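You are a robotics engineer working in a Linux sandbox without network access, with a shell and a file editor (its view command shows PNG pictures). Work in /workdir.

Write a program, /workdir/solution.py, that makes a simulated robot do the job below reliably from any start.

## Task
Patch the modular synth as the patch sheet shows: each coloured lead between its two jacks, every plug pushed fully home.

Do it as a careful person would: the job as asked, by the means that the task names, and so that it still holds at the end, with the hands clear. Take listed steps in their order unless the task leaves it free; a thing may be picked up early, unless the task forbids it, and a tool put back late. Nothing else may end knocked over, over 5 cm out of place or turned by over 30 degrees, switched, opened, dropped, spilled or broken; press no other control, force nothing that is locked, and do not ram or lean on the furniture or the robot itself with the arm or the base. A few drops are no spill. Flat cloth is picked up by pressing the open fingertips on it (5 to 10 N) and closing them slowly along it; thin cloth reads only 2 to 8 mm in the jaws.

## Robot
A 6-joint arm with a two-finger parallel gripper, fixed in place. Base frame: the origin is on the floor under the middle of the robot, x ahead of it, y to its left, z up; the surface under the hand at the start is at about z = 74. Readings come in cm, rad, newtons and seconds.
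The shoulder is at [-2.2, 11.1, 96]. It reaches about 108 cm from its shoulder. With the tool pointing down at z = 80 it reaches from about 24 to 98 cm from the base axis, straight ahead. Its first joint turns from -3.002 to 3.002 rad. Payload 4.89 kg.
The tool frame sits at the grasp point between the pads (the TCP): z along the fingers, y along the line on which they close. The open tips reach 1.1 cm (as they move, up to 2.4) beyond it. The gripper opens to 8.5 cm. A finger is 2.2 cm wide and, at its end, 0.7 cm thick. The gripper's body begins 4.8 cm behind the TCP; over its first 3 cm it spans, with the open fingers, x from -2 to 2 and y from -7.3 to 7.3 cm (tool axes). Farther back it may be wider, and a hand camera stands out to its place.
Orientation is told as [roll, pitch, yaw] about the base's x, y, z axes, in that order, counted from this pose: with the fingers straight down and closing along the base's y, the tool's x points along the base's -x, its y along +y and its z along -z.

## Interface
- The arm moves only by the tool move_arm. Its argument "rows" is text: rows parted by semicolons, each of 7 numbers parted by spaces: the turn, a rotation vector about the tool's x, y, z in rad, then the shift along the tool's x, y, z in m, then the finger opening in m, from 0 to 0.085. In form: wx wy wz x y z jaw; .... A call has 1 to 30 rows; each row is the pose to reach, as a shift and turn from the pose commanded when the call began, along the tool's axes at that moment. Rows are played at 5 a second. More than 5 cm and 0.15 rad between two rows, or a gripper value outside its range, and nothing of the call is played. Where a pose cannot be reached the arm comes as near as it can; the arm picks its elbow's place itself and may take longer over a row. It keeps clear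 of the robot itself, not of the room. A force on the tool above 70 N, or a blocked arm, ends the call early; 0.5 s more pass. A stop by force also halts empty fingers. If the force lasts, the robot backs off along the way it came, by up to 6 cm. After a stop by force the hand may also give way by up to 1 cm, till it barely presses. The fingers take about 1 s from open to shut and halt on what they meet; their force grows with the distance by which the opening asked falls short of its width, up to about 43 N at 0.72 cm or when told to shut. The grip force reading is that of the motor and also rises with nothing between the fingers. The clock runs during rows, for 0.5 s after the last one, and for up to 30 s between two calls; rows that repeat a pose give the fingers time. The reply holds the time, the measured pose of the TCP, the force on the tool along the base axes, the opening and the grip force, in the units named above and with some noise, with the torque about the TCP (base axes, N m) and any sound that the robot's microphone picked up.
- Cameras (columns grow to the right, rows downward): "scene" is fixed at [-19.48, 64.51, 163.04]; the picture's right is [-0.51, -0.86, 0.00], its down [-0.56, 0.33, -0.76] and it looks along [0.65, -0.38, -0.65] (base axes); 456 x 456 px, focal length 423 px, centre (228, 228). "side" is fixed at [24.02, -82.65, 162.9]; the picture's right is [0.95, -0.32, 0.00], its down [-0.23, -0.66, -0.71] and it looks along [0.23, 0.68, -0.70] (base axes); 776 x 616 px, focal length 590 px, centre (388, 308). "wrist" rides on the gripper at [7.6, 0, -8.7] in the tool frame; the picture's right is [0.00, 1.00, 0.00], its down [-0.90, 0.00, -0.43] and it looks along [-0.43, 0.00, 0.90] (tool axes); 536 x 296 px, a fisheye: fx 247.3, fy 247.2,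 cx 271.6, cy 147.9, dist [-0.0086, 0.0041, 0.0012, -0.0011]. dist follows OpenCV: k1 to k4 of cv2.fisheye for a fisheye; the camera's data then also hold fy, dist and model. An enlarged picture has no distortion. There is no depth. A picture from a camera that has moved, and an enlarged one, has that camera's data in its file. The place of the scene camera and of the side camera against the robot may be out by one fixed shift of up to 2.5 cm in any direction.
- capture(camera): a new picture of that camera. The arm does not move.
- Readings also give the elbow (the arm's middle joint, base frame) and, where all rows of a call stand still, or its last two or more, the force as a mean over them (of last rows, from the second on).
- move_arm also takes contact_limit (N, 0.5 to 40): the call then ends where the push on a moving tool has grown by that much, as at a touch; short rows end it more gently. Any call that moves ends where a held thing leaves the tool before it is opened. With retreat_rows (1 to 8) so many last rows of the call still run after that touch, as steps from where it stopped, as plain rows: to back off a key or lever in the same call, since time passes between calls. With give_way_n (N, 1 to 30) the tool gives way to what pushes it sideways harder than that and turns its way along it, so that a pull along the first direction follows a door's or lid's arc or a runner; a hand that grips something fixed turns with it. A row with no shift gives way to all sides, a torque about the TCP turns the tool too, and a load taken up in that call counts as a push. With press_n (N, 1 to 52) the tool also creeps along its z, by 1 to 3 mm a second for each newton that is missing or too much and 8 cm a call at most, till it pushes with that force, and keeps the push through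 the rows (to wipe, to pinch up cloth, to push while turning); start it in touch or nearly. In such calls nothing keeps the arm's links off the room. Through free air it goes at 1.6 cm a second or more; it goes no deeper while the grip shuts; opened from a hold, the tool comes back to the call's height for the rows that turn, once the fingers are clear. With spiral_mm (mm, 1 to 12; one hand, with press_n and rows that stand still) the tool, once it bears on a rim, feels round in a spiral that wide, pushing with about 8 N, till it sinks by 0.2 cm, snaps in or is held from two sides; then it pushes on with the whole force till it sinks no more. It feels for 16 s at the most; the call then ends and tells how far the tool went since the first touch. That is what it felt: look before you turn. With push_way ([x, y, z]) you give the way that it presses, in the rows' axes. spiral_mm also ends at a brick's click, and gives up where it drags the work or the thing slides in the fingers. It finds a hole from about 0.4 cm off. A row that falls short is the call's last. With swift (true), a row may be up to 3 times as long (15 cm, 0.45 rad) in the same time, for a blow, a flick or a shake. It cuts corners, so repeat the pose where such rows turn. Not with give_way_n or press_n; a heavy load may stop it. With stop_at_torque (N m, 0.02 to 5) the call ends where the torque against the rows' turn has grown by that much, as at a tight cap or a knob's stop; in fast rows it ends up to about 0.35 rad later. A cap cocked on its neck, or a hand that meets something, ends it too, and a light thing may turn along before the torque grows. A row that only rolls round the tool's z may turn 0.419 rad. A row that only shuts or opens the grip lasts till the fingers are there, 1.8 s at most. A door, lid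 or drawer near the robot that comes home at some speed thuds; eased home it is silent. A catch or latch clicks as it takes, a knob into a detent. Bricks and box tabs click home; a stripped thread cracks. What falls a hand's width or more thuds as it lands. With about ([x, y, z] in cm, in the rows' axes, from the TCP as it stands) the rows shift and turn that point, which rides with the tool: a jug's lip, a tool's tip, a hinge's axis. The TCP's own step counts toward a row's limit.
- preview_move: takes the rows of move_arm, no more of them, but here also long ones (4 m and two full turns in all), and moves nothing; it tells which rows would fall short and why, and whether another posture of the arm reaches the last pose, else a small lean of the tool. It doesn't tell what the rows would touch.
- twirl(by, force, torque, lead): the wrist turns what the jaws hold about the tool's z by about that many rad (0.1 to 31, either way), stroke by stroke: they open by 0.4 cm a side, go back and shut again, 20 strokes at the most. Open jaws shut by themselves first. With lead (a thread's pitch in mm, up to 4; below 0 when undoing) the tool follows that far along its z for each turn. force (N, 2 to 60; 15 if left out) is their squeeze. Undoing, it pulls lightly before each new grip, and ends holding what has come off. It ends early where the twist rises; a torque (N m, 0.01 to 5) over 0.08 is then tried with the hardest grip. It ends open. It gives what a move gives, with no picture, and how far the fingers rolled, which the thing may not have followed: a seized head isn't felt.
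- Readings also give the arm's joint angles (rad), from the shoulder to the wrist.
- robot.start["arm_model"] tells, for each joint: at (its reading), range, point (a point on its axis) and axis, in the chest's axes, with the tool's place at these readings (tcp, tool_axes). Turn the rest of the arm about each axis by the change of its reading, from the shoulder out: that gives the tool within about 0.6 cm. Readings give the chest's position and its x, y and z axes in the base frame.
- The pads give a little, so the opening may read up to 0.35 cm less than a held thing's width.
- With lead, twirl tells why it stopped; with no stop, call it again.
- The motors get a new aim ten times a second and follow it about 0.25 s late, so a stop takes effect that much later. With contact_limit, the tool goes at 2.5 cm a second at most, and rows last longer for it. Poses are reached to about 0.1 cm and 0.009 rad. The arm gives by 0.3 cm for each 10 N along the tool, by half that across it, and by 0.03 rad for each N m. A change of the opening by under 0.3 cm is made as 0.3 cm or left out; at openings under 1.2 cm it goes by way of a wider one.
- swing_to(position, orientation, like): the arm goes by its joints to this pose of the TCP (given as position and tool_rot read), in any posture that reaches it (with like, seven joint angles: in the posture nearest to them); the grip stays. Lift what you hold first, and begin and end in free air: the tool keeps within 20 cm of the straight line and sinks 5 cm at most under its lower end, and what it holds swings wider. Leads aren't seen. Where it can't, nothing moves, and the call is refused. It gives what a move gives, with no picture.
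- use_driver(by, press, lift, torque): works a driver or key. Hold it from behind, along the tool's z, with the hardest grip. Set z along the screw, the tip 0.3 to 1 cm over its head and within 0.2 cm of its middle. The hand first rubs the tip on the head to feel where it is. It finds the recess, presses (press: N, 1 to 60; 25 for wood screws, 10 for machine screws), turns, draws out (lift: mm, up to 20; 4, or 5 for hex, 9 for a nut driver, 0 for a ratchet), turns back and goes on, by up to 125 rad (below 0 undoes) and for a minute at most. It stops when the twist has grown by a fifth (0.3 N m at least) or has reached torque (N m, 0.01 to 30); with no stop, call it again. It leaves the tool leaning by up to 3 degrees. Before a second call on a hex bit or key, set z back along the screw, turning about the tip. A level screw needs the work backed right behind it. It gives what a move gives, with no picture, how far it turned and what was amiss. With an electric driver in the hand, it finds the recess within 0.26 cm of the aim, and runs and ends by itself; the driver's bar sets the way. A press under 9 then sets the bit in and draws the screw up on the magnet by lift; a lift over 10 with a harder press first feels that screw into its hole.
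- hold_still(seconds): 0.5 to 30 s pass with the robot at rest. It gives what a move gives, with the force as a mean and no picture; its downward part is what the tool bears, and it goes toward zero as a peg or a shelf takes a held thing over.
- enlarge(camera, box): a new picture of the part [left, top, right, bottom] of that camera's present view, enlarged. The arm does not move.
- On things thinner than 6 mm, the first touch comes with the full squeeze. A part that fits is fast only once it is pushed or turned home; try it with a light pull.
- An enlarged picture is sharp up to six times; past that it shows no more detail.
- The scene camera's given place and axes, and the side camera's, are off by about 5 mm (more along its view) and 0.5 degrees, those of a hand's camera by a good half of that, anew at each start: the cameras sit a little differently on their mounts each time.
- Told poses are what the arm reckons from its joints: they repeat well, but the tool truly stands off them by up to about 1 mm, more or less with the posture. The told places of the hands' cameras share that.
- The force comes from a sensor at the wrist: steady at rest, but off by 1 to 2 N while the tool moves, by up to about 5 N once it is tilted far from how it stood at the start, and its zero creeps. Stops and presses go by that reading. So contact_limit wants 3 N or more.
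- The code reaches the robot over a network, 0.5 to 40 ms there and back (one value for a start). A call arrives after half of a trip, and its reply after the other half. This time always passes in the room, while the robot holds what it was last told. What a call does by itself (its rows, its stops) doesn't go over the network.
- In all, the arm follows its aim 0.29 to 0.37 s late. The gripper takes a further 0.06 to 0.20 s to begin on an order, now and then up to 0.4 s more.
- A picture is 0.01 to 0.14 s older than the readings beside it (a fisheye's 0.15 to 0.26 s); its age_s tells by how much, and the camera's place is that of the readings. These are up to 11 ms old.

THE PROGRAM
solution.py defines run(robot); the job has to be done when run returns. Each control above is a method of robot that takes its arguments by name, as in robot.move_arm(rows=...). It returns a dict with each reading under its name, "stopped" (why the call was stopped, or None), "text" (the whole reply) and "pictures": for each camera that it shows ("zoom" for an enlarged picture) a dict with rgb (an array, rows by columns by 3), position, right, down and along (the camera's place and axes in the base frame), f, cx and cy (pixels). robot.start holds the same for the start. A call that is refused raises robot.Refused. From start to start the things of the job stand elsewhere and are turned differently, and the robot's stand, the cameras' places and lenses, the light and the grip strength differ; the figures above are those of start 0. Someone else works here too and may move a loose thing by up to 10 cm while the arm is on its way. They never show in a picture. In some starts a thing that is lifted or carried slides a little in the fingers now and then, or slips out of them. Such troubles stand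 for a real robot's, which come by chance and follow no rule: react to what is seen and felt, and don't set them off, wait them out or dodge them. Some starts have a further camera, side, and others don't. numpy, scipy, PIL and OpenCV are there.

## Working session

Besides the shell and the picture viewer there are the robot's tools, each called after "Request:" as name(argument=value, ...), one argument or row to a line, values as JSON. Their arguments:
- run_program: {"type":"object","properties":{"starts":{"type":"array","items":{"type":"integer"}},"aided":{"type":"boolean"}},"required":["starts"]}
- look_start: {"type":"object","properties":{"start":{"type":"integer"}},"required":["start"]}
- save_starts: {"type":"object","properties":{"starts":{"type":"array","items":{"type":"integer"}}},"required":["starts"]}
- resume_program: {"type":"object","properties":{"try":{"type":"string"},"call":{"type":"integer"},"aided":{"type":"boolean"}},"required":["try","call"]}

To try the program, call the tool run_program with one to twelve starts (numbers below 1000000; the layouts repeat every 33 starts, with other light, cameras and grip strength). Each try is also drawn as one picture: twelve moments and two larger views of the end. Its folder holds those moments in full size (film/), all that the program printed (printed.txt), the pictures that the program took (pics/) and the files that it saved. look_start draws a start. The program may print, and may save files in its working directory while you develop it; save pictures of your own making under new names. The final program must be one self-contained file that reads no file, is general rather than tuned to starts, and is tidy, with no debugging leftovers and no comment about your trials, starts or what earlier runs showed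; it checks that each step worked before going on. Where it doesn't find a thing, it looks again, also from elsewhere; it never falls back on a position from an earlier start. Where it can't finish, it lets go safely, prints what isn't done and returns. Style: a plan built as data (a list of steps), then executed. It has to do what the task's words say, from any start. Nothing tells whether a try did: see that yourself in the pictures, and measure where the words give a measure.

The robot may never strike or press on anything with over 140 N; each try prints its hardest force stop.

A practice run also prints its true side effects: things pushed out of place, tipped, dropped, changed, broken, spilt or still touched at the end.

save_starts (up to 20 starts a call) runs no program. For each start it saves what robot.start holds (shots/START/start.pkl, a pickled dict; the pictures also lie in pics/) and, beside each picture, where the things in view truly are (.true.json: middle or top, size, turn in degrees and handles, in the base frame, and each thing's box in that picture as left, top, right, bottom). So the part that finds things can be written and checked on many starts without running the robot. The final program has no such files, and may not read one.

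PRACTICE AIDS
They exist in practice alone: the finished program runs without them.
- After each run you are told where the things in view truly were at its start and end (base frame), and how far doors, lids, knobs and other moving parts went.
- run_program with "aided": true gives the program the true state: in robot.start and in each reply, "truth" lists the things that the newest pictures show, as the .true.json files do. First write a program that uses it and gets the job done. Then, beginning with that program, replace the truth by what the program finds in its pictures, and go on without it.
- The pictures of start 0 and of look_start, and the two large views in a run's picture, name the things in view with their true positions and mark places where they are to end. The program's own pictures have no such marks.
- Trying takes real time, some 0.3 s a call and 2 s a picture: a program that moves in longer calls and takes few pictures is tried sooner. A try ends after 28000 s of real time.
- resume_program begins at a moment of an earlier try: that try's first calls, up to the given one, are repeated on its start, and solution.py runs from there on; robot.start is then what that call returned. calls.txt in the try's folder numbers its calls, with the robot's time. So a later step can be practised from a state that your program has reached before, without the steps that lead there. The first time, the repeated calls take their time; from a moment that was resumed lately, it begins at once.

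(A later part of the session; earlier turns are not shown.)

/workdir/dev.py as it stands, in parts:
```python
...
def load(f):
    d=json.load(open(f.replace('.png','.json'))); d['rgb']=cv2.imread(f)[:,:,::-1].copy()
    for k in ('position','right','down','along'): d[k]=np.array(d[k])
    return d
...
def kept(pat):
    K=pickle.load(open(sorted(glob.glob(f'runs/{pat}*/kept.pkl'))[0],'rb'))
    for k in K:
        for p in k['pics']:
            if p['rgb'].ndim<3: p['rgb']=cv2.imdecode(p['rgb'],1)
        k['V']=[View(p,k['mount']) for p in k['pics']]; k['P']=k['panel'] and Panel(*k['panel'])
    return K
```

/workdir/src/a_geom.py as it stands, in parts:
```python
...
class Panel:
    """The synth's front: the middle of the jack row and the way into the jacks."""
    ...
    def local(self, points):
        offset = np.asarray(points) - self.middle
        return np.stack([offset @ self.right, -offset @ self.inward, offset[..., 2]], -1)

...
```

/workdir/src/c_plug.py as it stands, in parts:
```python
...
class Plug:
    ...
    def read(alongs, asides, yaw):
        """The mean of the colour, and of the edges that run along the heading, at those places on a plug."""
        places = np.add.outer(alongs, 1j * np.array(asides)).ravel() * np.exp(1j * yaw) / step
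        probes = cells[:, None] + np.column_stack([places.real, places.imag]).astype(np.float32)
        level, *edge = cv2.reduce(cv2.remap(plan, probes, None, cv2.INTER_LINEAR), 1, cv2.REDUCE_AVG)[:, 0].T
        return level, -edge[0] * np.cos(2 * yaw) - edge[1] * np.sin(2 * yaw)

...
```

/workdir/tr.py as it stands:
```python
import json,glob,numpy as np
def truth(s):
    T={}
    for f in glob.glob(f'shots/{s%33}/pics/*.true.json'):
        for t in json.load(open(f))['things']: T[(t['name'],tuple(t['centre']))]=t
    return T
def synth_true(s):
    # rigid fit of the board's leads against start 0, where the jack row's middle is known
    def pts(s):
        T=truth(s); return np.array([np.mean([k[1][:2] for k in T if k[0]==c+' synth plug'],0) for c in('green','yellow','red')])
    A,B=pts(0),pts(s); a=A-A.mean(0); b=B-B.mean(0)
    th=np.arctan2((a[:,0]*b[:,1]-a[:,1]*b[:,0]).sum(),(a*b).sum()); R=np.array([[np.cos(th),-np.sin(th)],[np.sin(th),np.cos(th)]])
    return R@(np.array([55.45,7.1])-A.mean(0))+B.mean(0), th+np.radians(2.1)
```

View /workdir/mine/a.jpg

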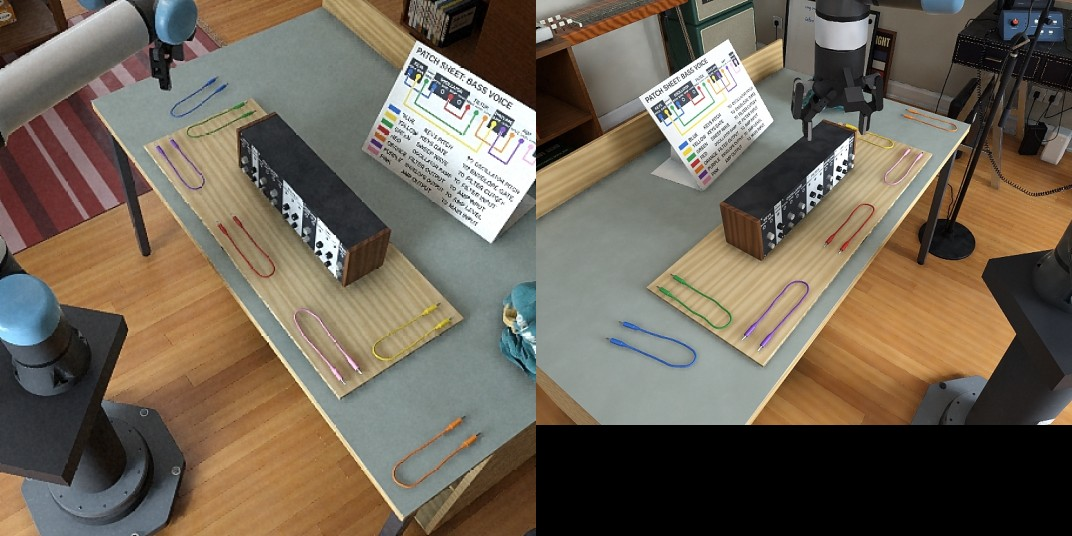

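```bash
cd /workdir && cat > t13.py <<'EOF'
exec(open('dev.py').read())
np.set_printoptions(precision=1,suppress=True,linewidth=200)
K=pickle.load(open('runs/024_start111/kept.pkl','rb'))
for i,k in enumerate(K):
    if k['panel'] is None: continue
    P=Panel(*k['panel'])
    if k['name'][:4] in('near','wide','chec'):
        print(i,k['name'],*[P.local(np.array(p['position'])) for p in k['pics']],end=' | ')
EOF
python3 t13.py | fold -w 4000; echo; grep -n "panel moved" runs/024_start111/log.txt | awk '{printf "%s %s %s; ",$3,$4,$5}'; echo; awk '{printf "%.1f ", $2-p; p=$2; if (NR%40==0) print "|",NR}' runs/024_start111/calls.txt | head -8
```

```text
2 wide [-46.    9.3  34. ] | 3 wide [-0.   9.4 34.4] | 4 wide [46.   9.4 34.4] | 5 wide [38.6 15.4 34.2] | 6 nearpink [32.3  8.2 19.3] [32.1 20.3 19.2] | 10 check [21.3  5.4 20. ] [13.3  5.4 20. ] | 11 wide [43.9 15.4 34.2] | 12 nearpink [37.1  4.9 19.2] [40.1 16.6 19.2] | 16 check [21.2  5.4 20. ] [13.2  5.4 20. ] | 17 wide [-38.6  15.2  34.4] | 18 nearpurple [-32.3   8.5  19.2] [-32.4  20.5  19.1] | 22 check [18.6  5.4 20. ] [10.6  5.5 20. ] | 23 wide [38.5 15.4 34.2] | 24 nearpurple [26.6 17.6 19.2] [20.8  7.1 19.3] | 28 check [13.3  5.4 19.9] [ 5.2  5.4 20. ] | 29 wide [-7.4 15.4 34.3] | 30 nearred [-0.9  4.4 19.2] [-1.  16.3 19.2] | 34 check [-2.6  5.4 20. ] [-10.7   5.4  19.9] | 35 wide [-30.8  15.4  34.2] | 36 nearred [-22.5  17.1  19.2] [-19.1   5.5  19.2] | 40 check [ 2.7  5.4 20. ] [-5.3  5.4 20.1] | 41 wide [37.4  3.4 34.2] | 42 nearyellow [43.3 -5.5 19.2] [31.3 -5.7 19.2] | 46 check [-13.2   5.4  20. ] [-21.3   5.4  20. ] | 47 wide [-41.1  15.3  34.3] | 48 nearyellow [-25.8  18.2  19.2] [-20.5   7.4  19.2] | 52 check [10.6  5.4 19.9] [ 2.6  5.4 20. ] | 53 wide [-41.5   3.4  34.2] | 54 neargreen [-43.3  -6.   19.3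] [-31.5  -5.6  19.3] | 58 check [-10.6   5.5  20. ] [-18.7   5.5  20. ] | 59 wide [-38.5  15.4  34.2] | 60 neargreen [-30.3  16.6  19.3] [-24.9   5.8  19.2] | 64 check [ 5.3  5.4 19.9] [-2.8  5.4 20. ] | 65 wide [52.   8.  34.3] | 66 nearorange [51.7  5.5 19.2] [63.4  5.7 19.3] | 70 check [ 8.   5.4 20. ] [15.9  5.4 20. ] | 71 wide [35.8 15.4 34.4] | 72 nearorange [27.8 16.9 19.3] [21.9  6.3 19.2] | 73 nearorange [11.4 -3.5 19.2] [-0.6 -2.6 19.3] | 74 wide [35.8 15.4 34.3] | 75 wide [35.9 15.5 34.2] | 76 wide [35.9 15.3 34.3] | 77 wide [35.9 15.4 34.3] | 78 nearorange [26.5 16.3 19.3] [22.5  5.  19.2] | 82 check [ 8.   5.5 19.9] [-0.1  5.4 19.9] | 83 wide [-52.1   3.3  34.3] | 84 nearblue [-52.    1.1  19.2] [-63.6  -2.2  19.2] | 88 check [-21.2   5.3  20. ] [-13.3   5.5  19.9] | 89 wide [-43.8  15.4  34.3] | 90 nearblue [-34.9  15.9  19.3] [-29.7   5.2  19.2] | 94 check [-8.   5.5 19.9] [-16.    5.5  20. ] | 95 check [-13.1   5.4  20. ] [-21.3   5.4  20. ] | 96 check [-16.    5.3  20. ] [-8.   5.4 20. ] | 97 check [-10.7   5.4  20. ] [-2.5  5.5 19.9] | 98 check [-5.4  5.4 19.9] [ 2.6  5.4 20. ] | 99 check [-0.1  5.5 20. ] [ 8.1  5.4 19.9] | 100 check [ 5.3  5.4 20. ] [13.2  5.4 20. ] | 101 check [10.6  5.4 19.9] [18.6  5.5 19.9] | 102 check [21.2  5.4 20. ] [13.3  5.5 20. ] | 
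[0.03 0.03] -0.01; [0.03 -0.15] 0.13; [-0.02 0.03] -0.06; [-0.02 -0.06] 0.11; [0.00 0.00] -0.03; [0.00 -0.04] 0.06; [-0.04 -0.01] -0.02; [0.03 -0.11] 0.06; [-0.02 0.02] -0.01; [-0.01 -0.07] 0.03; [0.01 0.02] -0.01; [0.01 -0.06] -0.02; [0.00 -0.01] 0.12; [-0.00 -0.05] -0.12; [-0.02 0.05] -0.09; [0.00 -0.07] 0.04; [-0.02 -0.03] 0.02; [0.02 -0.07] -0.02; [-0.02 0.01] -0.10; [0.00 -0.01] 0.02; [0.05 0.05] 0.04; [-0.02 -0.09] 0.03; [-0.02 0.00] -0.04; [-0.00 -0.01] 0.02; [0.03 -0.01] 0.07; [-0.02 -0.02] -0.13; [-0.03 -0.02] 0.05; [0.02 -0.06] 0.01; [-0.00 0.03] -0.05; [-0.01 -0.02] 0.07; [0.01 0.00] -0.06; [-0.00 0.02] 0.00; [0.01 0.01] -0.03; [0.00 -0.01] -0.01; [0.01 0.02] 0.03; [-0.00 0.01] 0.02; 
1.9 4.1 0.0 3.2 0.0 2.5 0.1 2.2 0.1 2.2 0.1 3.2 0.1 3.1 0.0 2.3 0.0 2.3 0.0 3.3 0.0 1.6 2.8 0.0 4.0 0.0 14.9 0.1 13.1 0.0 10.1 0.0 5.8 0.1 2.0 0.0 2.6 3.0 0.0 3.2 | 40
2.8 1.3 2.2 3.2 5.5 5.0 0.0 0.1 3.9 1.2 1.3 1.2 1.2 1.3 1.2 1.2 1.6 1.3 1.6 1.2 4.5 4.4 4.4 4.4 4.5 1.2 1.6 1.7 1.4 1.8 0.0 2.1 0.0 2.5 3.2 0.0 5.8 0.0 2.3 0.0 | 80
2.6 3.2 0.0 3.2 2.5 1.2 1.8 19.2 0.0 0.1 3.9 1.2 1.2 1.3 1.2 1.2 1.3 1.2 1.4 1.2 1.9 1.2 4.4 4.4 4.5 4.4 1.2 1.9 1.6 1.4 1.9 0.0 2.0 0.0 2.3 4.2 0.0 5.3 0.1 2.0 | 120
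0.0 2.8 3.1 0.0 3.2 2.7 1.3 1.8 3.8 6.3 6.0 0.0 0.1 3.9 1.2 1.2 1.3 1.2 1.2 1.2 1.3 1.2 1.6 1.3 1.8 1.2 4.5 4.4 4.4 1.2 1.7 1.6 1.4 1.8 0.1 1.8 0.0 2.3 3.2 0.0 | 160
4.4 0.0 2.1 0.0 2.2 3.1 0.0 3.2 2.4 1.2 1.8 16.4 0.0 0.1 3.9 1.2 1.2 1.2 1.3 1.2 1.2 1.3 1.4 1.2 1.6 1.3 4.4 4.4 4.5 4.4 4.4 4.4 4.5 4.4 1.2 1.9 1.6 1.4 1.9 0.0 | 200
1.8 0.1 2.3 2.6 0.0 5.2 0.0 2.1 0.0 4.0 2.6 0.1 3.1 2.6 1.2 1.8 21.2 6.3 6.2 0.0 0.1 3.9 1.2 1.2 1.3 1.2 1.2 1.3 1.2 1.2 1.4 1.3 1.6 1.2 4.5 4.4 4.4 1.3 1.4 1.6 | 240
1.4 1.9 0.0 1.9 0.0 1.6 2.8 0.0 5.6 0.0 2.2 0.1 2.3 3.0 0.0 3.2 2.6 1.2 1.9 18.6 0.0 0.1 3.9 1.2 1.2 1.2 1.3 1.4 1.2 1.3 1.2 1.2 1.4 1.5 1.2 1.2 1.3 1.2 1.2 1.3 | 280
1.6 1.4 1.6 1.3 4.4 4.4 4.5 4.4 4.4 1.3 1.6 1.6 1.4 1.9 0.0 2.0 0.1 3.8 3.8 0.0 4.1 0.0 2.0 0.0 2.9 3.2 0.1 3.1 2.7 1.2 2.0 3.9 6.6 6.0 0.1 0.0 3.9 1.2 1.3 1.2 | 320
```

```bash
cd /workdir && ls && wc -l src/*.py devlog.py && cat src/e_hand.py && cat devlog.py
```

```text
base.py
body.py
c1.py
c2.py
c3.py
c4.py
c5.py
dev.py
devlog.py
f1.py
f2.py
f3.py
f4.py
f5.py
f6.py
g1.py
g2.py
g3.py
g4.py
g5.py
k.py
lay.py
m.py
mine
mk.sh
mkset.py
mont.py
pics
resume.py
runs
sh.py
shots
solution.py
src
src_old14
src_old21
start0
t1.py
t10.py
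t11.py
t12.py
t13.py
t14.py
t15.py
t16.py
t17.py
t2.py
t3.py
t4.py
t5.py
t6.py
t7.py
t8.py
t9.py
tr.py
wb.py
  116 src/a_geom.py
  204 src/b_synth.py
  279 src/c_plug.py
   17 src/d_sheet.py
  139 src/e_hand.py
  678 src/f_job.py
   42 devlog.py
 1475 total


CAMERA_PLACE = np.array([7.65, 0.0, -8.7])
CAMERA_LOOK = np.array([-0.43, 0.0, 0.903])
SHOULDER = np.array([6.0, 0.0, 96.0])
WRIST_LINKS = (13.3, 10.0, 24.2)
LONGEST_STRETCH, WRIST_RANGE = 80.6, 2.93
OPEN = 8.5


class Trouble(Exception):
    """A step did not work out."""


def stretch(position, axes):
    """How far the wrist stands from the shoulder, in the arm's plane, with the tool at that pose."""
    wrist = position - WRIST_LINKS[2] * axes[:, 2] - SHOULDER
    aside = heading(bearing(wrist) - np.arcsin(min(WRIST_LINKS[0] / np.hypot(*wrist[:2]), 1)) + np.pi / 2)
    return np.linalg.norm(wrist - WRIST_LINKS[1] * unit(np.cross(axes[:, 2], aside)) - WRIST_LINKS[0] * aside)


def reaching_axes(position, yaw, lean):
    """The tool's axes, tipped away from the robot as far as it takes to reach the position."""
    hinge = unit(np.cross(position - SHOULDER, UP))
    for tilt in np.radians(np.arange(0, 61, 1)):
        axes = Rotation.from_rotvec(tilt * hinge).as_matrix() @ tool_axes(yaw, lean)
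        if stretch(position, axes) <= LONGEST_STRETCH:
            break
    return axes


def wrist_turn(position, yaw):
    """How far the hand is turned away from the arm's own direction."""
    offset = position - SHOULDER
    return wrap(yaw - bearing(offset) + np.arcsin(min(WRIST_LINKS[0] / np.hypot(*offset[:2]), 1)))


class Hand:
    """Moves the gripper by position, heading and lean, and looks through its camera."""

    def __init__(self, robot):
        self.robot = robot
        self.mount, self.cast = np.zeros(6), np.ones(3)
        self.jaw = OPEN
        self.note(robot.start)
        self.yaw, self.lean = bearing(self.axes[:, 1]) - np.pi / 2, 0.0
        self.first_pose = self.position, self.axes

    def note(self, reply):
        self.reply = reply
        self.position = np.array(reply["position"], float)
        self.axes = Rotation.from_euler("xyz", reply["tool_rot"]).as_matrix() @ TOOL_DOWN
        self.force = np.array(reply.get("mean force", reply["wrist_force"]), float)
        self.width = reply["grip_width"]
        return reply["stopped"]

    def send(self, rows, **options):
        """Play (turn, shift) rows given in the tool's axes; tells why the arm stopped early, if it did."""
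        text = "; ".join(" ".join(f"{value:.6f}" for value in (*turn, *np.divide(shift, 100), self.jaw / 100))
                         for turn, shift in rows)
        return self.note(self.robot.move_arm(rows=text, **{name: value for name, value in options.items() if value}))

    def route(self, goals, step, turn):
        """Poses along straight legs through the goals, turning the way that the wrist's range allows."""
        corners = [np.array([*self.position, wrist_turn(self.position, self.yaw), self.lean])]
        corners += [np.array([*position, wrist_turn(position, yaw), lean]) for position, yaw, lean in goals]
        poses = []
        for start, end in zip(corners, corners[1:]):
            count = int(np.ceil(max(np.linalg.norm((end - start)[:3]) / step, np.hypot(*(end - start)[3:]) / turn, 0.1)))
            for between in np.linspace(start, end, count + 1)[1:]:
                poses.append((between[:3], between[3] - wrist_turn(between[:3], 0.0), between[4]))
        return poses

    def through(self, goals, step=4.0, turn=0.11, settle=2, **options):
        """Go through (position, yaw, lean) goals; tells why the arm stopped early, if it did."""
        poses = self.route(goals, step, turn)
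        poses += poses[-1:] * settle
        while poses:
            rows, last = [], Rotation.identity()
            while poses and len(rows) < 30:
                position, yaw, lean = poses[0]
                wanted = Rotation.from_matrix(self.axes.T @ reaching_axes(position, yaw, lean))
                change = (last.inv() * wanted).as_rotvec()
                part = min(1.0, 0.14 / (np.linalg.norm(change) + 1e-9))
                last = last * Rotation.from_rotvec(part * change)
                rows.append((last.as_rotvec(), (position - self.position) @ self.axes))
                if part == 1.0:
                    poses.pop(0)
            stopped = self.send(rows, **options)
            self.yaw, self.lean = yaw, lean
            if not stopped and np.linalg.norm(self.position - position) > 0.9:
                log("SHORT", self.position, position, self.reply["text"][:400])  # dev
                stopped = "the arm fell short"
            if stopped:
                self.yaw = bearing(self.axes[:, 1]) - np.pi / 2
                self.lean = np.arcsin(np.clip(-self.axes[2, 0], -1, 1))
                return stopped
        return None

    def go(self, position, yaw=None, lean=None, **options):
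        return self.through([(position, self.yaw if yaw is None else yaw, self.lean if lean is None else lean)],
                            **options)

    def nudge(self, shift, rows=1, **options):
        """Shift the aim, whatever the arm has given under load, and let the force settle."""
        parts = [*np.arange(1, rows + 1) / rows, 1, 1]
        return self.send([(np.zeros(3), part * np.asarray(shift) @ self.axes) for part in parts], **options)

    def twist(self, shift, pivot, angle):
        """Shift the aim while rolling to and fro about the line along the tool's x through the pivot."""
        swings = [0.5, 1, 1, 0.3, -0.4, -1, -1, -0.3, 0.4, 1, 1, 0.3, -0.4, -1, -1, -0.5, 0, 0, 0]
        rows = []
        for index, swing in enumerate(swings):
            roll = Rotation.from_rotvec([swing * angle, 0, 0])
            rows.append((roll.as_rotvec(), pivot - roll.apply(pivot) + min((index + 3) / 14, 1) * shift @ self.axes))
        return self.send(rows)

    def set_jaw(self, opening):
        self.jaw = opening
        return self.nudge(np.zeros(3))

    def aim_camera(self, target, distance, yaw, lean):
        """The pose from which the camera looks straight at the target."""
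        axes = tool_axes(yaw, lean)
        return target - axes @ (CAMERA_PLACE + distance * CAMERA_LOOK), yaw, lean

    def look(self):
        return View(self.robot.capture(camera="wrist")["pictures"]["wrist"], self.mount)

    def zoom(self, points):
        """An enlarged picture that holds the points."""
        lens = View(self.robot.start["pictures"]["wrist"], self.mount)
        position, axes = self.first_pose
        pixels = lens.project(position + (np.asarray(points) - self.position) @ self.axes @ axes.T)
        size = lens.rgb.shape[1::-1]
        low = np.clip(pixels.min(0), 0, np.subtract(size, 30))
        high = np.clip(pixels.max(0), low + 30, size)
        box = [int(round(value)) for value in (*low, *high)]
        return View(without_cast(self.robot.enlarge(camera="wrist", box=box)["pictures"]["zoom"], self.cast), self.mount)


import pickle
KEPT = []; TRACE = []
def _fmt(x):
    if isinstance(x, (np.ndarray, list, tuple)): return "[" + " ".join(_fmt(v) for v in x) + "]"
    return f"{x:.2f}" if isinstance(x, (float, np.floating)) else str(x)
def log(*a):
    open("log.txt", "a").write(" ".join(_fmt(x) for x in a) + "\n")
def trace(gap, f): TRACE.append(f"{gap:.2f}:{f[0]:.0f},{f[1]:.1f},{f[2]:.0f}")
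def traced():
    t = " ".join(TRACE); TRACE.clear(); return t
def keep(name, views, job):
    p = job.panel
    pics = [dict(v.picture, rgb=cv2.imencode(".png", v.rgb)[1]) for v in views]
    KEPT.append(dict(name=name, pics=pics, panel=p and (p.middle, p.yaw), mount=job.hand.mount, pose=(job.hand.position, job.hand.axes),
                     grip=job.grip and (job.grip.face, job.grip.axis), gaps=dict(job.gaps), places=dict(job.places), jaw=job.hand.jaw))
    log("#", len(KEPT) - 1, name, job.hand.reply["clock"], "call", job.robot.calls)
def snap(name, job, R=50):
    P = job.panel.point(0, 5, 0); v = View(job.robot.start["pictures"]["scene"]); uv = v.project(P)
    r = R * v.focal[0] / np.linalg.norm(P - v.position); h, w = v.rgb.shape[:2]
    box = [int(max(uv[0] - r, 0)), int(max(uv[1] - r, 0)), int(min(uv[0] + r, w)), int(min(uv[1] + r, h))]
    keep(name, [View(job.robot.enlarge(camera="scene", box=box)["pictures"]["zoom"])], job)
def final(job):
    log("FINAL", *[(j, job.gaps[j]) for j in sorted(job.gaps)])
    keep("end", [job.look_from(job.hand.aim_camera(job.panel.point(0, 5), 36, job.panel.yaw, -0.1), square(job.panel.point(0, 5), 22))], job)
class GiveUp(Exception): pass
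TROUBLES = []
def give_up(job):
    TROUBLES.append(1)
    if len(TROUBLES) >= 8 or job.hand.reply["clock"] > 2000: raise GiveUp
class Counted:
    def __init__(self, robot): self.robot, self.calls, self.start, self.Refused = robot, 0, robot.start, robot.Refused
    def __getattr__(self, name):
        def call(**k):
            r = getattr(self.robot, name)(**k); self.calls += 1; return r
        return call
_run = run
def run(robot):
    try: _run(Counted(robot))
    except GiveUp: print('gave up (dev)')
    finally: pickle.dump(KEPT, open("kept.pkl", "wb"))
```

```bash
cd /workdir && cat src/a_geom.py src/b_synth.py
```

```text
import functools
import itertools
from collections import Counter, namedtuple

import cv2
import numpy as np
from scipy import ndimage
from scipy.optimize import least_squares, linear_sum_assignment
from scipy.spatial import cKDTree
from scipy.spatial.distance import cdist
from scipy.spatial.transform import Rotation

UP = np.array([0.0, 0.0, 1.0])
TOOL_DOWN = np.diag([-1.0, 1.0, -1.0])
TABLE_Z, BOARD_Z = 74.0, 74.9
SYNTH_TOP_Z = 88.0
TOP_LENGTH, TOP_DEPTH = 43.0, 10.0
JACKS, JACK_PITCH, JACK_BELOW_TOP = 16, 2.65, 3.3
PANEL_GREY = (1.01, 1.0, 0.98)


def unit(v):
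    v = np.asarray(v, float)
    return v / np.linalg.norm(v, axis=-1, keepdims=True)


def heading(angle):
    return np.array([np.cos(angle), np.sin(angle), 0.0])


def bearing(v):
    return np.arctan2(v[1], v[0])


def wrap(angle):
    return (angle + np.pi) % (2 * np.pi) - np.pi


def tool_axes(yaw, lean=0.0):
    """Fingers down, camera trailing the heading yaw; lean tips the fingers forward along it."""
    return Rotation.from_euler("yz", [-lean, yaw]).as_matrix() @ TOOL_DOWN


def headroom(rgb):
    """How much of a colour cast shows at each brightness: it fades out toward white."""
    return 1 - (rgb / 255) ** 3


def without_cast(picture, cast):
    rgb = picture["rgb"] / (1 + (cast - 1) * headroom(picture["rgb"]))
    return picture | {"rgb": np.round(np.minimum(rgb, 255)).astype(np.uint8)}


class View:
    """A picture with its camera, optionally corrected by a mounting error (shift, turn)."""

    def __init__(self, picture, mount=None):
        self.picture = picture
        self.rgb = picture["rgb"]
        self.position = np.array(picture["position"], float)
        self.axes = np.column_stack([picture["right"], picture["down"], picture["along"]])
        if mount is not None:
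            self.position = self.position + self.axes @ mount[:3]
            self.axes = self.axes @ Rotation.from_rotvec(mount[3:]).as_matrix()
        self.focal = np.array([picture["f"], picture.get("fy", picture["f"])])
        self.centre = np.array([picture["cx"], picture["cy"]]) - 0.5
        self.dist = picture["dist"] if picture.get("model") == "fisheye" else None

    def project(self, points):
        q = (np.asarray(points, float) - self.position) @ self.axes
        if self.dist is None:
            return self.centre + self.focal * q[..., :2] / np.maximum(q[..., 2:], 1e-3)
        radius = np.hypot(q[..., :1], q[..., 1:2]) + 1e-9
        angle = np.arctan2(radius, q[..., 2:])
        bent = angle * (1 + sum(k * angle ** (2 * i + 2) for i, k in enumerate(self.dist)))
        return self.centre + self.focal * bent * q[..., :2] / radius

    def ray(self, pixels):
        xy = (np.asarray(pixels, float) - self.centre) / self.focal
        return unit(np.concatenate([xy, np.ones_like(xy[..., :1])], -1)) @ self.axes.T

    def sample(self, points, image=None):
        """The picture's values at a grid of points in space, and where it shows them."""
        image = self.rgb if image is None else image
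        uv = self.project(points).astype(np.float32)
        height, width = image.shape[:2]
        seen = (uv[..., 0] >= 0) & (uv[..., 0] <= width - 1) & (uv[..., 1] >= 0) & (uv[..., 1] <= height - 1)
        return cv2.remap(image, uv[..., 0], uv[..., 1], cv2.INTER_LINEAR, borderMode=cv2.BORDER_REPLICATE), seen


def grid(origin, across, down, width, height, step):
    """Points on a plane, as an image whose columns run along `across` and rows along `down`."""
    columns, rows = np.meshgrid(np.arange(0, width, step), np.arange(0, height, step))
    return np.asarray(origin, float) + columns[..., None] * np.asarray(across) + rows[..., None] * np.asarray(down)


class Panel:
    """The synth's front: the middle of the jack row and the way into the jacks."""

    def __init__(self, middle, yaw):
        self.middle, self.yaw = np.array(middle, float), yaw
        self.inward = heading(yaw)
        self.right = heading(yaw - np.pi / 2)

    def point(self, right, out, up=0.0):
        return self.middle + right * self.right - out * self.inward + up * UP

    def local(self, points):
        offset = np.asarray(points) - self.middle
        return np.stack([offset @ self.right, -offset @ self.inward, offset[..., 2]], -1)

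    def offset(self, jack):
        return (jack - (JACKS - 1) / 2) * JACK_PITCH

    def jack(self, jack, out=0.0):
        return self.point(self.offset(jack), out)


def synth_candidates(views, count=4):
    """Rough panel poses, best first, from the synth's dark top against the bright bench."""
    points = grid([-60, -120, SYNTH_TOP_Z], [1, 0, 0], [0, 1, 0], 190, 240, 1.0)
    total, weight = np.zeros(points.shape[:2]), np.zeros(points.shape[:2])
    for view in views:
        smooth = cv2.GaussianBlur(view.rgb, (0, 0), 1.0).astype(np.float32)
        rgb, seen = view.sample(points, smooth)
        value = rgb.max(-1)
        colourful = (value - rgb.min(-1)) / (value + 20)
        bright = np.percentile(smooth.max(-1), 75)
        total += seen * np.clip((0.75 - value / bright) * 6, 0, 1) * np.clip((0.4 - colourful) * 6, 0, 1)
        weight += seen
    reach = np.hypot(points[..., 0], points[..., 1])
    dark = np.where(weight > 0, total / np.maximum(weight, 1), 0.4).astype(np.float32)
    x, y = np.meshgrid(np.arange(-32, 33), np.arange(-32, 33))
    yaws = np.radians(np.arange(0, 180, 2))
    scores = []
    for yaw in yaws:
        depth, length = np.abs(x * np.cos(yaw) + y * np.sin(yaw)), np.abs(y * np.cos(yaw) - x * np.sin(yaw))
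        outside = np.maximum(depth - TOP_DEPTH / 2, length - TOP_LENGTH / 2)
        top, rim = np.clip(0.5 - outside, 0, 1), np.clip(outside, 0, 1) * np.clip(6 - outside, 0, 1)
        score = cv2.filter2D(dark, -1, (top / top.sum() - rim / rim.sum()).astype(np.float32))
        scores.append(np.where((reach > 40) & (reach < 105), score, -1))
    best, best_yaw = np.max(scores, 0), np.argmax(scores, 0)
    panels = []
    for _ in range(count):
        cell = np.unravel_index(best.argmax(), best.shape)
        centre, yaw = points[cell], yaws[best_yaw[cell]]
        if heading(yaw) @ centre < 0:
            yaw -= np.pi
        panels.append(Panel(centre - heading(yaw) * TOP_DEPTH / 2 - JACK_BELOW_TOP * UP, yaw))
        best[np.linalg.norm(points - centre, axis=-1) < 15] = -1
    return panels


def peak_offset(scores, row, column):
    """Where, as columns and rows from that cell, a parabola through its neighbours has its top."""
    lines = scores[row, column - 1:column + 2], scores[row - 1:row + 2, column]
    return np.array([(after - before) / (2 * (2 * peak - before - after) + 1e-9) for before, peak, after in lines])


def jack_spots(view, panel, step, span=8.0):
    """Pixels where the view shows a ring round a dark hole, with their match scores."""
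    half = JACKS * JACK_PITCH / 2 + span
    points = grid(panel.point(-half, 0, span), panel.right, -UP, 2 * half, 2 * span, step)
    grey = cv2.cvtColor(view.rgb, cv2.COLOR_RGB2GRAY).astype(np.float32)
    front, seen = view.sample(points, cv2.GaussianBlur(grey, (0, 0), 0.7))
    size = int(0.5 / step)
    radius = np.hypot(*np.meshgrid(*[np.arange(-size, size + 1) * step] * 2))
    ring = np.clip((radius - 0.21) / (2 * step) + 0.5, 0, 1).astype(np.float32)
    disc = (radius < 0.44).astype(np.float32)
    kernel = disc * (ring - (ring * disc).sum() / disc.sum())
    mean = cv2.filter2D(front, -1, disc / disc.sum())
    spread = np.sqrt(np.maximum(cv2.filter2D(front ** 2, -1, disc / disc.sum()) - mean ** 2, 0) + 9)
    match = cv2.filter2D(front, -1, kernel) / (spread * np.sqrt(disc.sum() * (kernel ** 2).sum()))
    match *= ndimage.minimum_filter(seen, 2 * size + 1, mode="constant")
    spots, scores = [], []
    for row, column in np.argwhere((match > 0.72) & (match == ndimage.maximum_filter(match, size))):
        spots.append(points[row, column] + step * peak_offset(match, row, column) @ [panel.right, -UP])
        scores.append(match[row, column])
    return np.reshape(spots, (-1, 3)), np.array(scores)


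def fit_panel(sightings, panel, mount, free_mount=False):
    """Least squares over (picture, jack numbers, pixels); gives the panel, the mount and the rms miss."""
    def unpack(x):
        return Panel(x[:3], x[3]), (x[4:] if free_mount else mount)

    def misses(x):
        trial, trial_mount = unpack(x)
        parts = []
        for picture, jacks, pixels in sightings:
            view = View(picture, trial_mount)
            places = trial.middle + np.outer(trial.offset(jacks), trial.right)
            reach = np.linalg.norm(places - view.position, axis=1, keepdims=True)
            parts.append(((view.project(places) - pixels) / view.focal * reach).ravel())
        return np.concatenate(parts)

    def residuals(x):
        prior = x[4:] / np.repeat([0.3, 0.006], 3) * 0.03 if free_mount else []
        return np.concatenate([misses(x), prior])

    first = np.concatenate([panel.middle, [panel.yaw], mount if free_mount else []])
    best = least_squares(residuals, first, loss="soft_l1", f_scale=0.05, x_scale="jac").x
    return *unpack(best), np.sqrt(np.mean(misses(best) ** 2))


def jack_rows(points, tolerance):
    """(which points, their jack numbers) for each row among the points that runs from a first to a last jack."""
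    for first in points:
        for last in points[points[:, 0] > first[0] + 20 * tolerance]:
            along = unit(last - first)
            in_line = np.abs((points - first) @ [-along[1], along[0]]) < tolerance
            row = np.flatnonzero(in_line & (points[:, 0] >= first[0]) & (points[:, 0] <= last[0]))
            if len(row) <= 0.7 * JACKS:
                continue
            row = row[np.argsort(points[row, 0])]
            gaps = np.diff(points[row, 0])
            steps = np.round(gaps / max(np.median(gaps), tolerance))
            if steps.min() < 1 or steps.sum() != JACKS - 1:
                continue
            jacks = np.concatenate([[0], np.cumsum(steps)]).astype(int)
            uneven = np.polyval(np.polyfit(jacks, points[row, 0], 2), jacks) - points[row, 0]
            if np.abs(uneven).max() < 0.2 * np.median(gaps):
                yield row, jacks


def find_jack_row(view, panel):
    """The panel from one view of the whole row of jacks, or None."""
    spots, _ = jack_spots(view, panel, 0.07)
    rows = list(jack_rows(panel.local(spots)[:, [0, 2]], 0.2))
    if not rows:
        return None
    row, jacks = max(rows, key=lambda entry: len(entry[0]))
    found, _, miss = fit_panel([(view.picture, jacks, view.project(spots[row]))], panel, None)
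    return found if miss < 0.08 and abs(found.middle[2] - panel.middle[2]) < 4 else None


def colour_cast(view, panel):
    """The gains of red, green and blue that tint the panel's grey modules in this view."""
    points = grid(panel.point(-20, 0, 2.5), panel.right, -UP, 40, 10, 0.1)
    rgb, seen = view.sample(points, cv2.GaussianBlur(view.rgb, (0, 0), 1.5))
    grey = rgb[seen & (rgb.max(-1) > 90) & (rgb.max(-1) < 230)].astype(float)
    return 1 + np.median((grey / grey[:, 1:2] / PANEL_GREY - 1) / headroom(grey), axis=0)


def sight_jacks(view, panel, tolerance):
    """(picture, jack numbers, pixels) for the jacks that the view shows near their expected places."""
    spots, scores = jack_spots(view, panel, 0.03, span=tolerance + 0.6)
    local = panel.local(spots)
    jacks = np.round(local[:, 0] / JACK_PITCH + (JACKS - 1) / 2)
    miss = np.column_stack([local[:, 0] - panel.offset(jacks), local[:, 2]])
    good = (np.linalg.norm(miss, axis=1) < tolerance) & (jacks >= 0) & (jacks < JACKS) & (scores > 0.8)
    if good.any():
        good &= np.linalg.norm(miss - np.median(miss[good], axis=0), axis=1) < 0.35
    return view.picture, jacks[good], view.project(spots[good])


class PanelPrint:
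    """The lettering above the jacks, by which the synth is followed while its jacks fill up."""

    STEP, HALF_LENGTH, LOW, HIGH, PATCH = 0.05, 21.0, 0.6, 3.0, 3.0

    def __init__(self, views, panel):
        images, seen = zip(*[self.front(view, panel, 0.0) for view in views])
        rights = np.arange(images[0].shape[1]) * self.STEP - self.HALF_LENGTH
        nearness = [mask / (1 + np.abs(rights - panel.local(view.position)[0])) for view, mask in zip(views, seen)]
        self.image = np.choose(np.argmax(nearness, 0), images)

    def front(self, view, panel, margin):
        corner = panel.point(-self.HALF_LENGTH - margin, 0, self.HIGH + margin)
        size = 2 * (self.HALF_LENGTH + margin) - self.STEP / 2, self.HIGH - self.LOW + 2 * margin - self.STEP / 2
        grey = np.log(cv2.cvtColor(view.rgb, cv2.COLOR_RGB2GRAY).astype(np.float32) + 40)
        image, seen = view.sample(grid(corner, panel.right, -UP, *size, self.STEP), grey)
        return cv2.GaussianBlur(image, (0, 0), 1.2) - cv2.GaussianBlur(image, (0, 0), 6), seen

    def matches(self, view, panel, margin):
        """Places on the panel (right, up) and the rays along which the view sees them."""
        image, seen = self.front(view, panel, margin)
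        width, spare = round(self.PATCH / self.STEP), round(2 * margin / self.STEP)
        places, found = [], []
        for column in range(0, self.image.shape[1] - width + 1, width // 2):
            window = slice(column, column + width + spare)
            if not seen[seen.shape[0] // 2, window][spare // 2:spare // 2 + width].all():
                continue
            score = cv2.matchTemplate(image[:, window], self.image[:, column:column + width], cv2.TM_CCOEFF_NORMED)
            row, across = np.unravel_index(score.argmax(), score.shape)
            if score.max() > 0.6 and 0 < row < spare and 0 < across < spare:
                shift = (peak_offset(score, row, across) + [across, row]) * self.STEP - margin
                places.append([column * self.STEP + self.PATCH / 2 - self.HALF_LENGTH, (self.LOW + self.HIGH) / 2])
                found.append(panel.point(places[-1][0] + shift[0], 0, places[-1][1] - shift[1]))
        return np.reshape(places, (-1, 2)), unit(np.reshape(found, (-1, 3)) - view.position)

    def follow(self, views, panel):
        """The panel as it stands in these views, or None if its lettering is not near the place given."""
        for margin in (2.0, 0.4):
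            sightings = [(view.position, *self.matches(view, panel, margin)) for view in views]

            def moved(x):
                return Panel(panel.point(x[0], x[1]), panel.yaw + x[2])

            def misses(x):
                trial = moved(x)
                return np.vstack([np.cross(trial.middle + places @ [trial.right, UP] - eye, rays)
                                  for eye, places, rays in sightings])

            change = np.zeros(3)
            for scale in (0.3, 0.03):
                change = least_squares(lambda x: np.append(misses(x), x * [0.003, 0.003, 0.5]), change, loss="cauchy",
                                       f_scale=scale, x_scale=[1, 1, 0.05]).x
            agreed = np.linalg.norm(misses(change), axis=1) < 0.08 + margin / 10
            if agreed.sum() < max(4, 0.6 * len(agreed)):
                return None
            panel = moved(change)
        return panel

    def search(self, view, panel):
        """The panel, if the view shows its lettering anywhere within a hand's width of the place given."""
        moves = itertools.product(np.arange(-12, 13, 3), np.arange(-12, 13, 2), np.radians(np.arange(-24, 25, 6)))
        trials = [Panel(panel.point(right, out), panel.yaw + turn) for right, out, turn in moves]
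        trials.sort(key=lambda trial: -len(self.matches(view, trial, 2.0)[0]))
        return next(filter(None, (self.follow([view], trial) for trial in trials[:10])), None)
```

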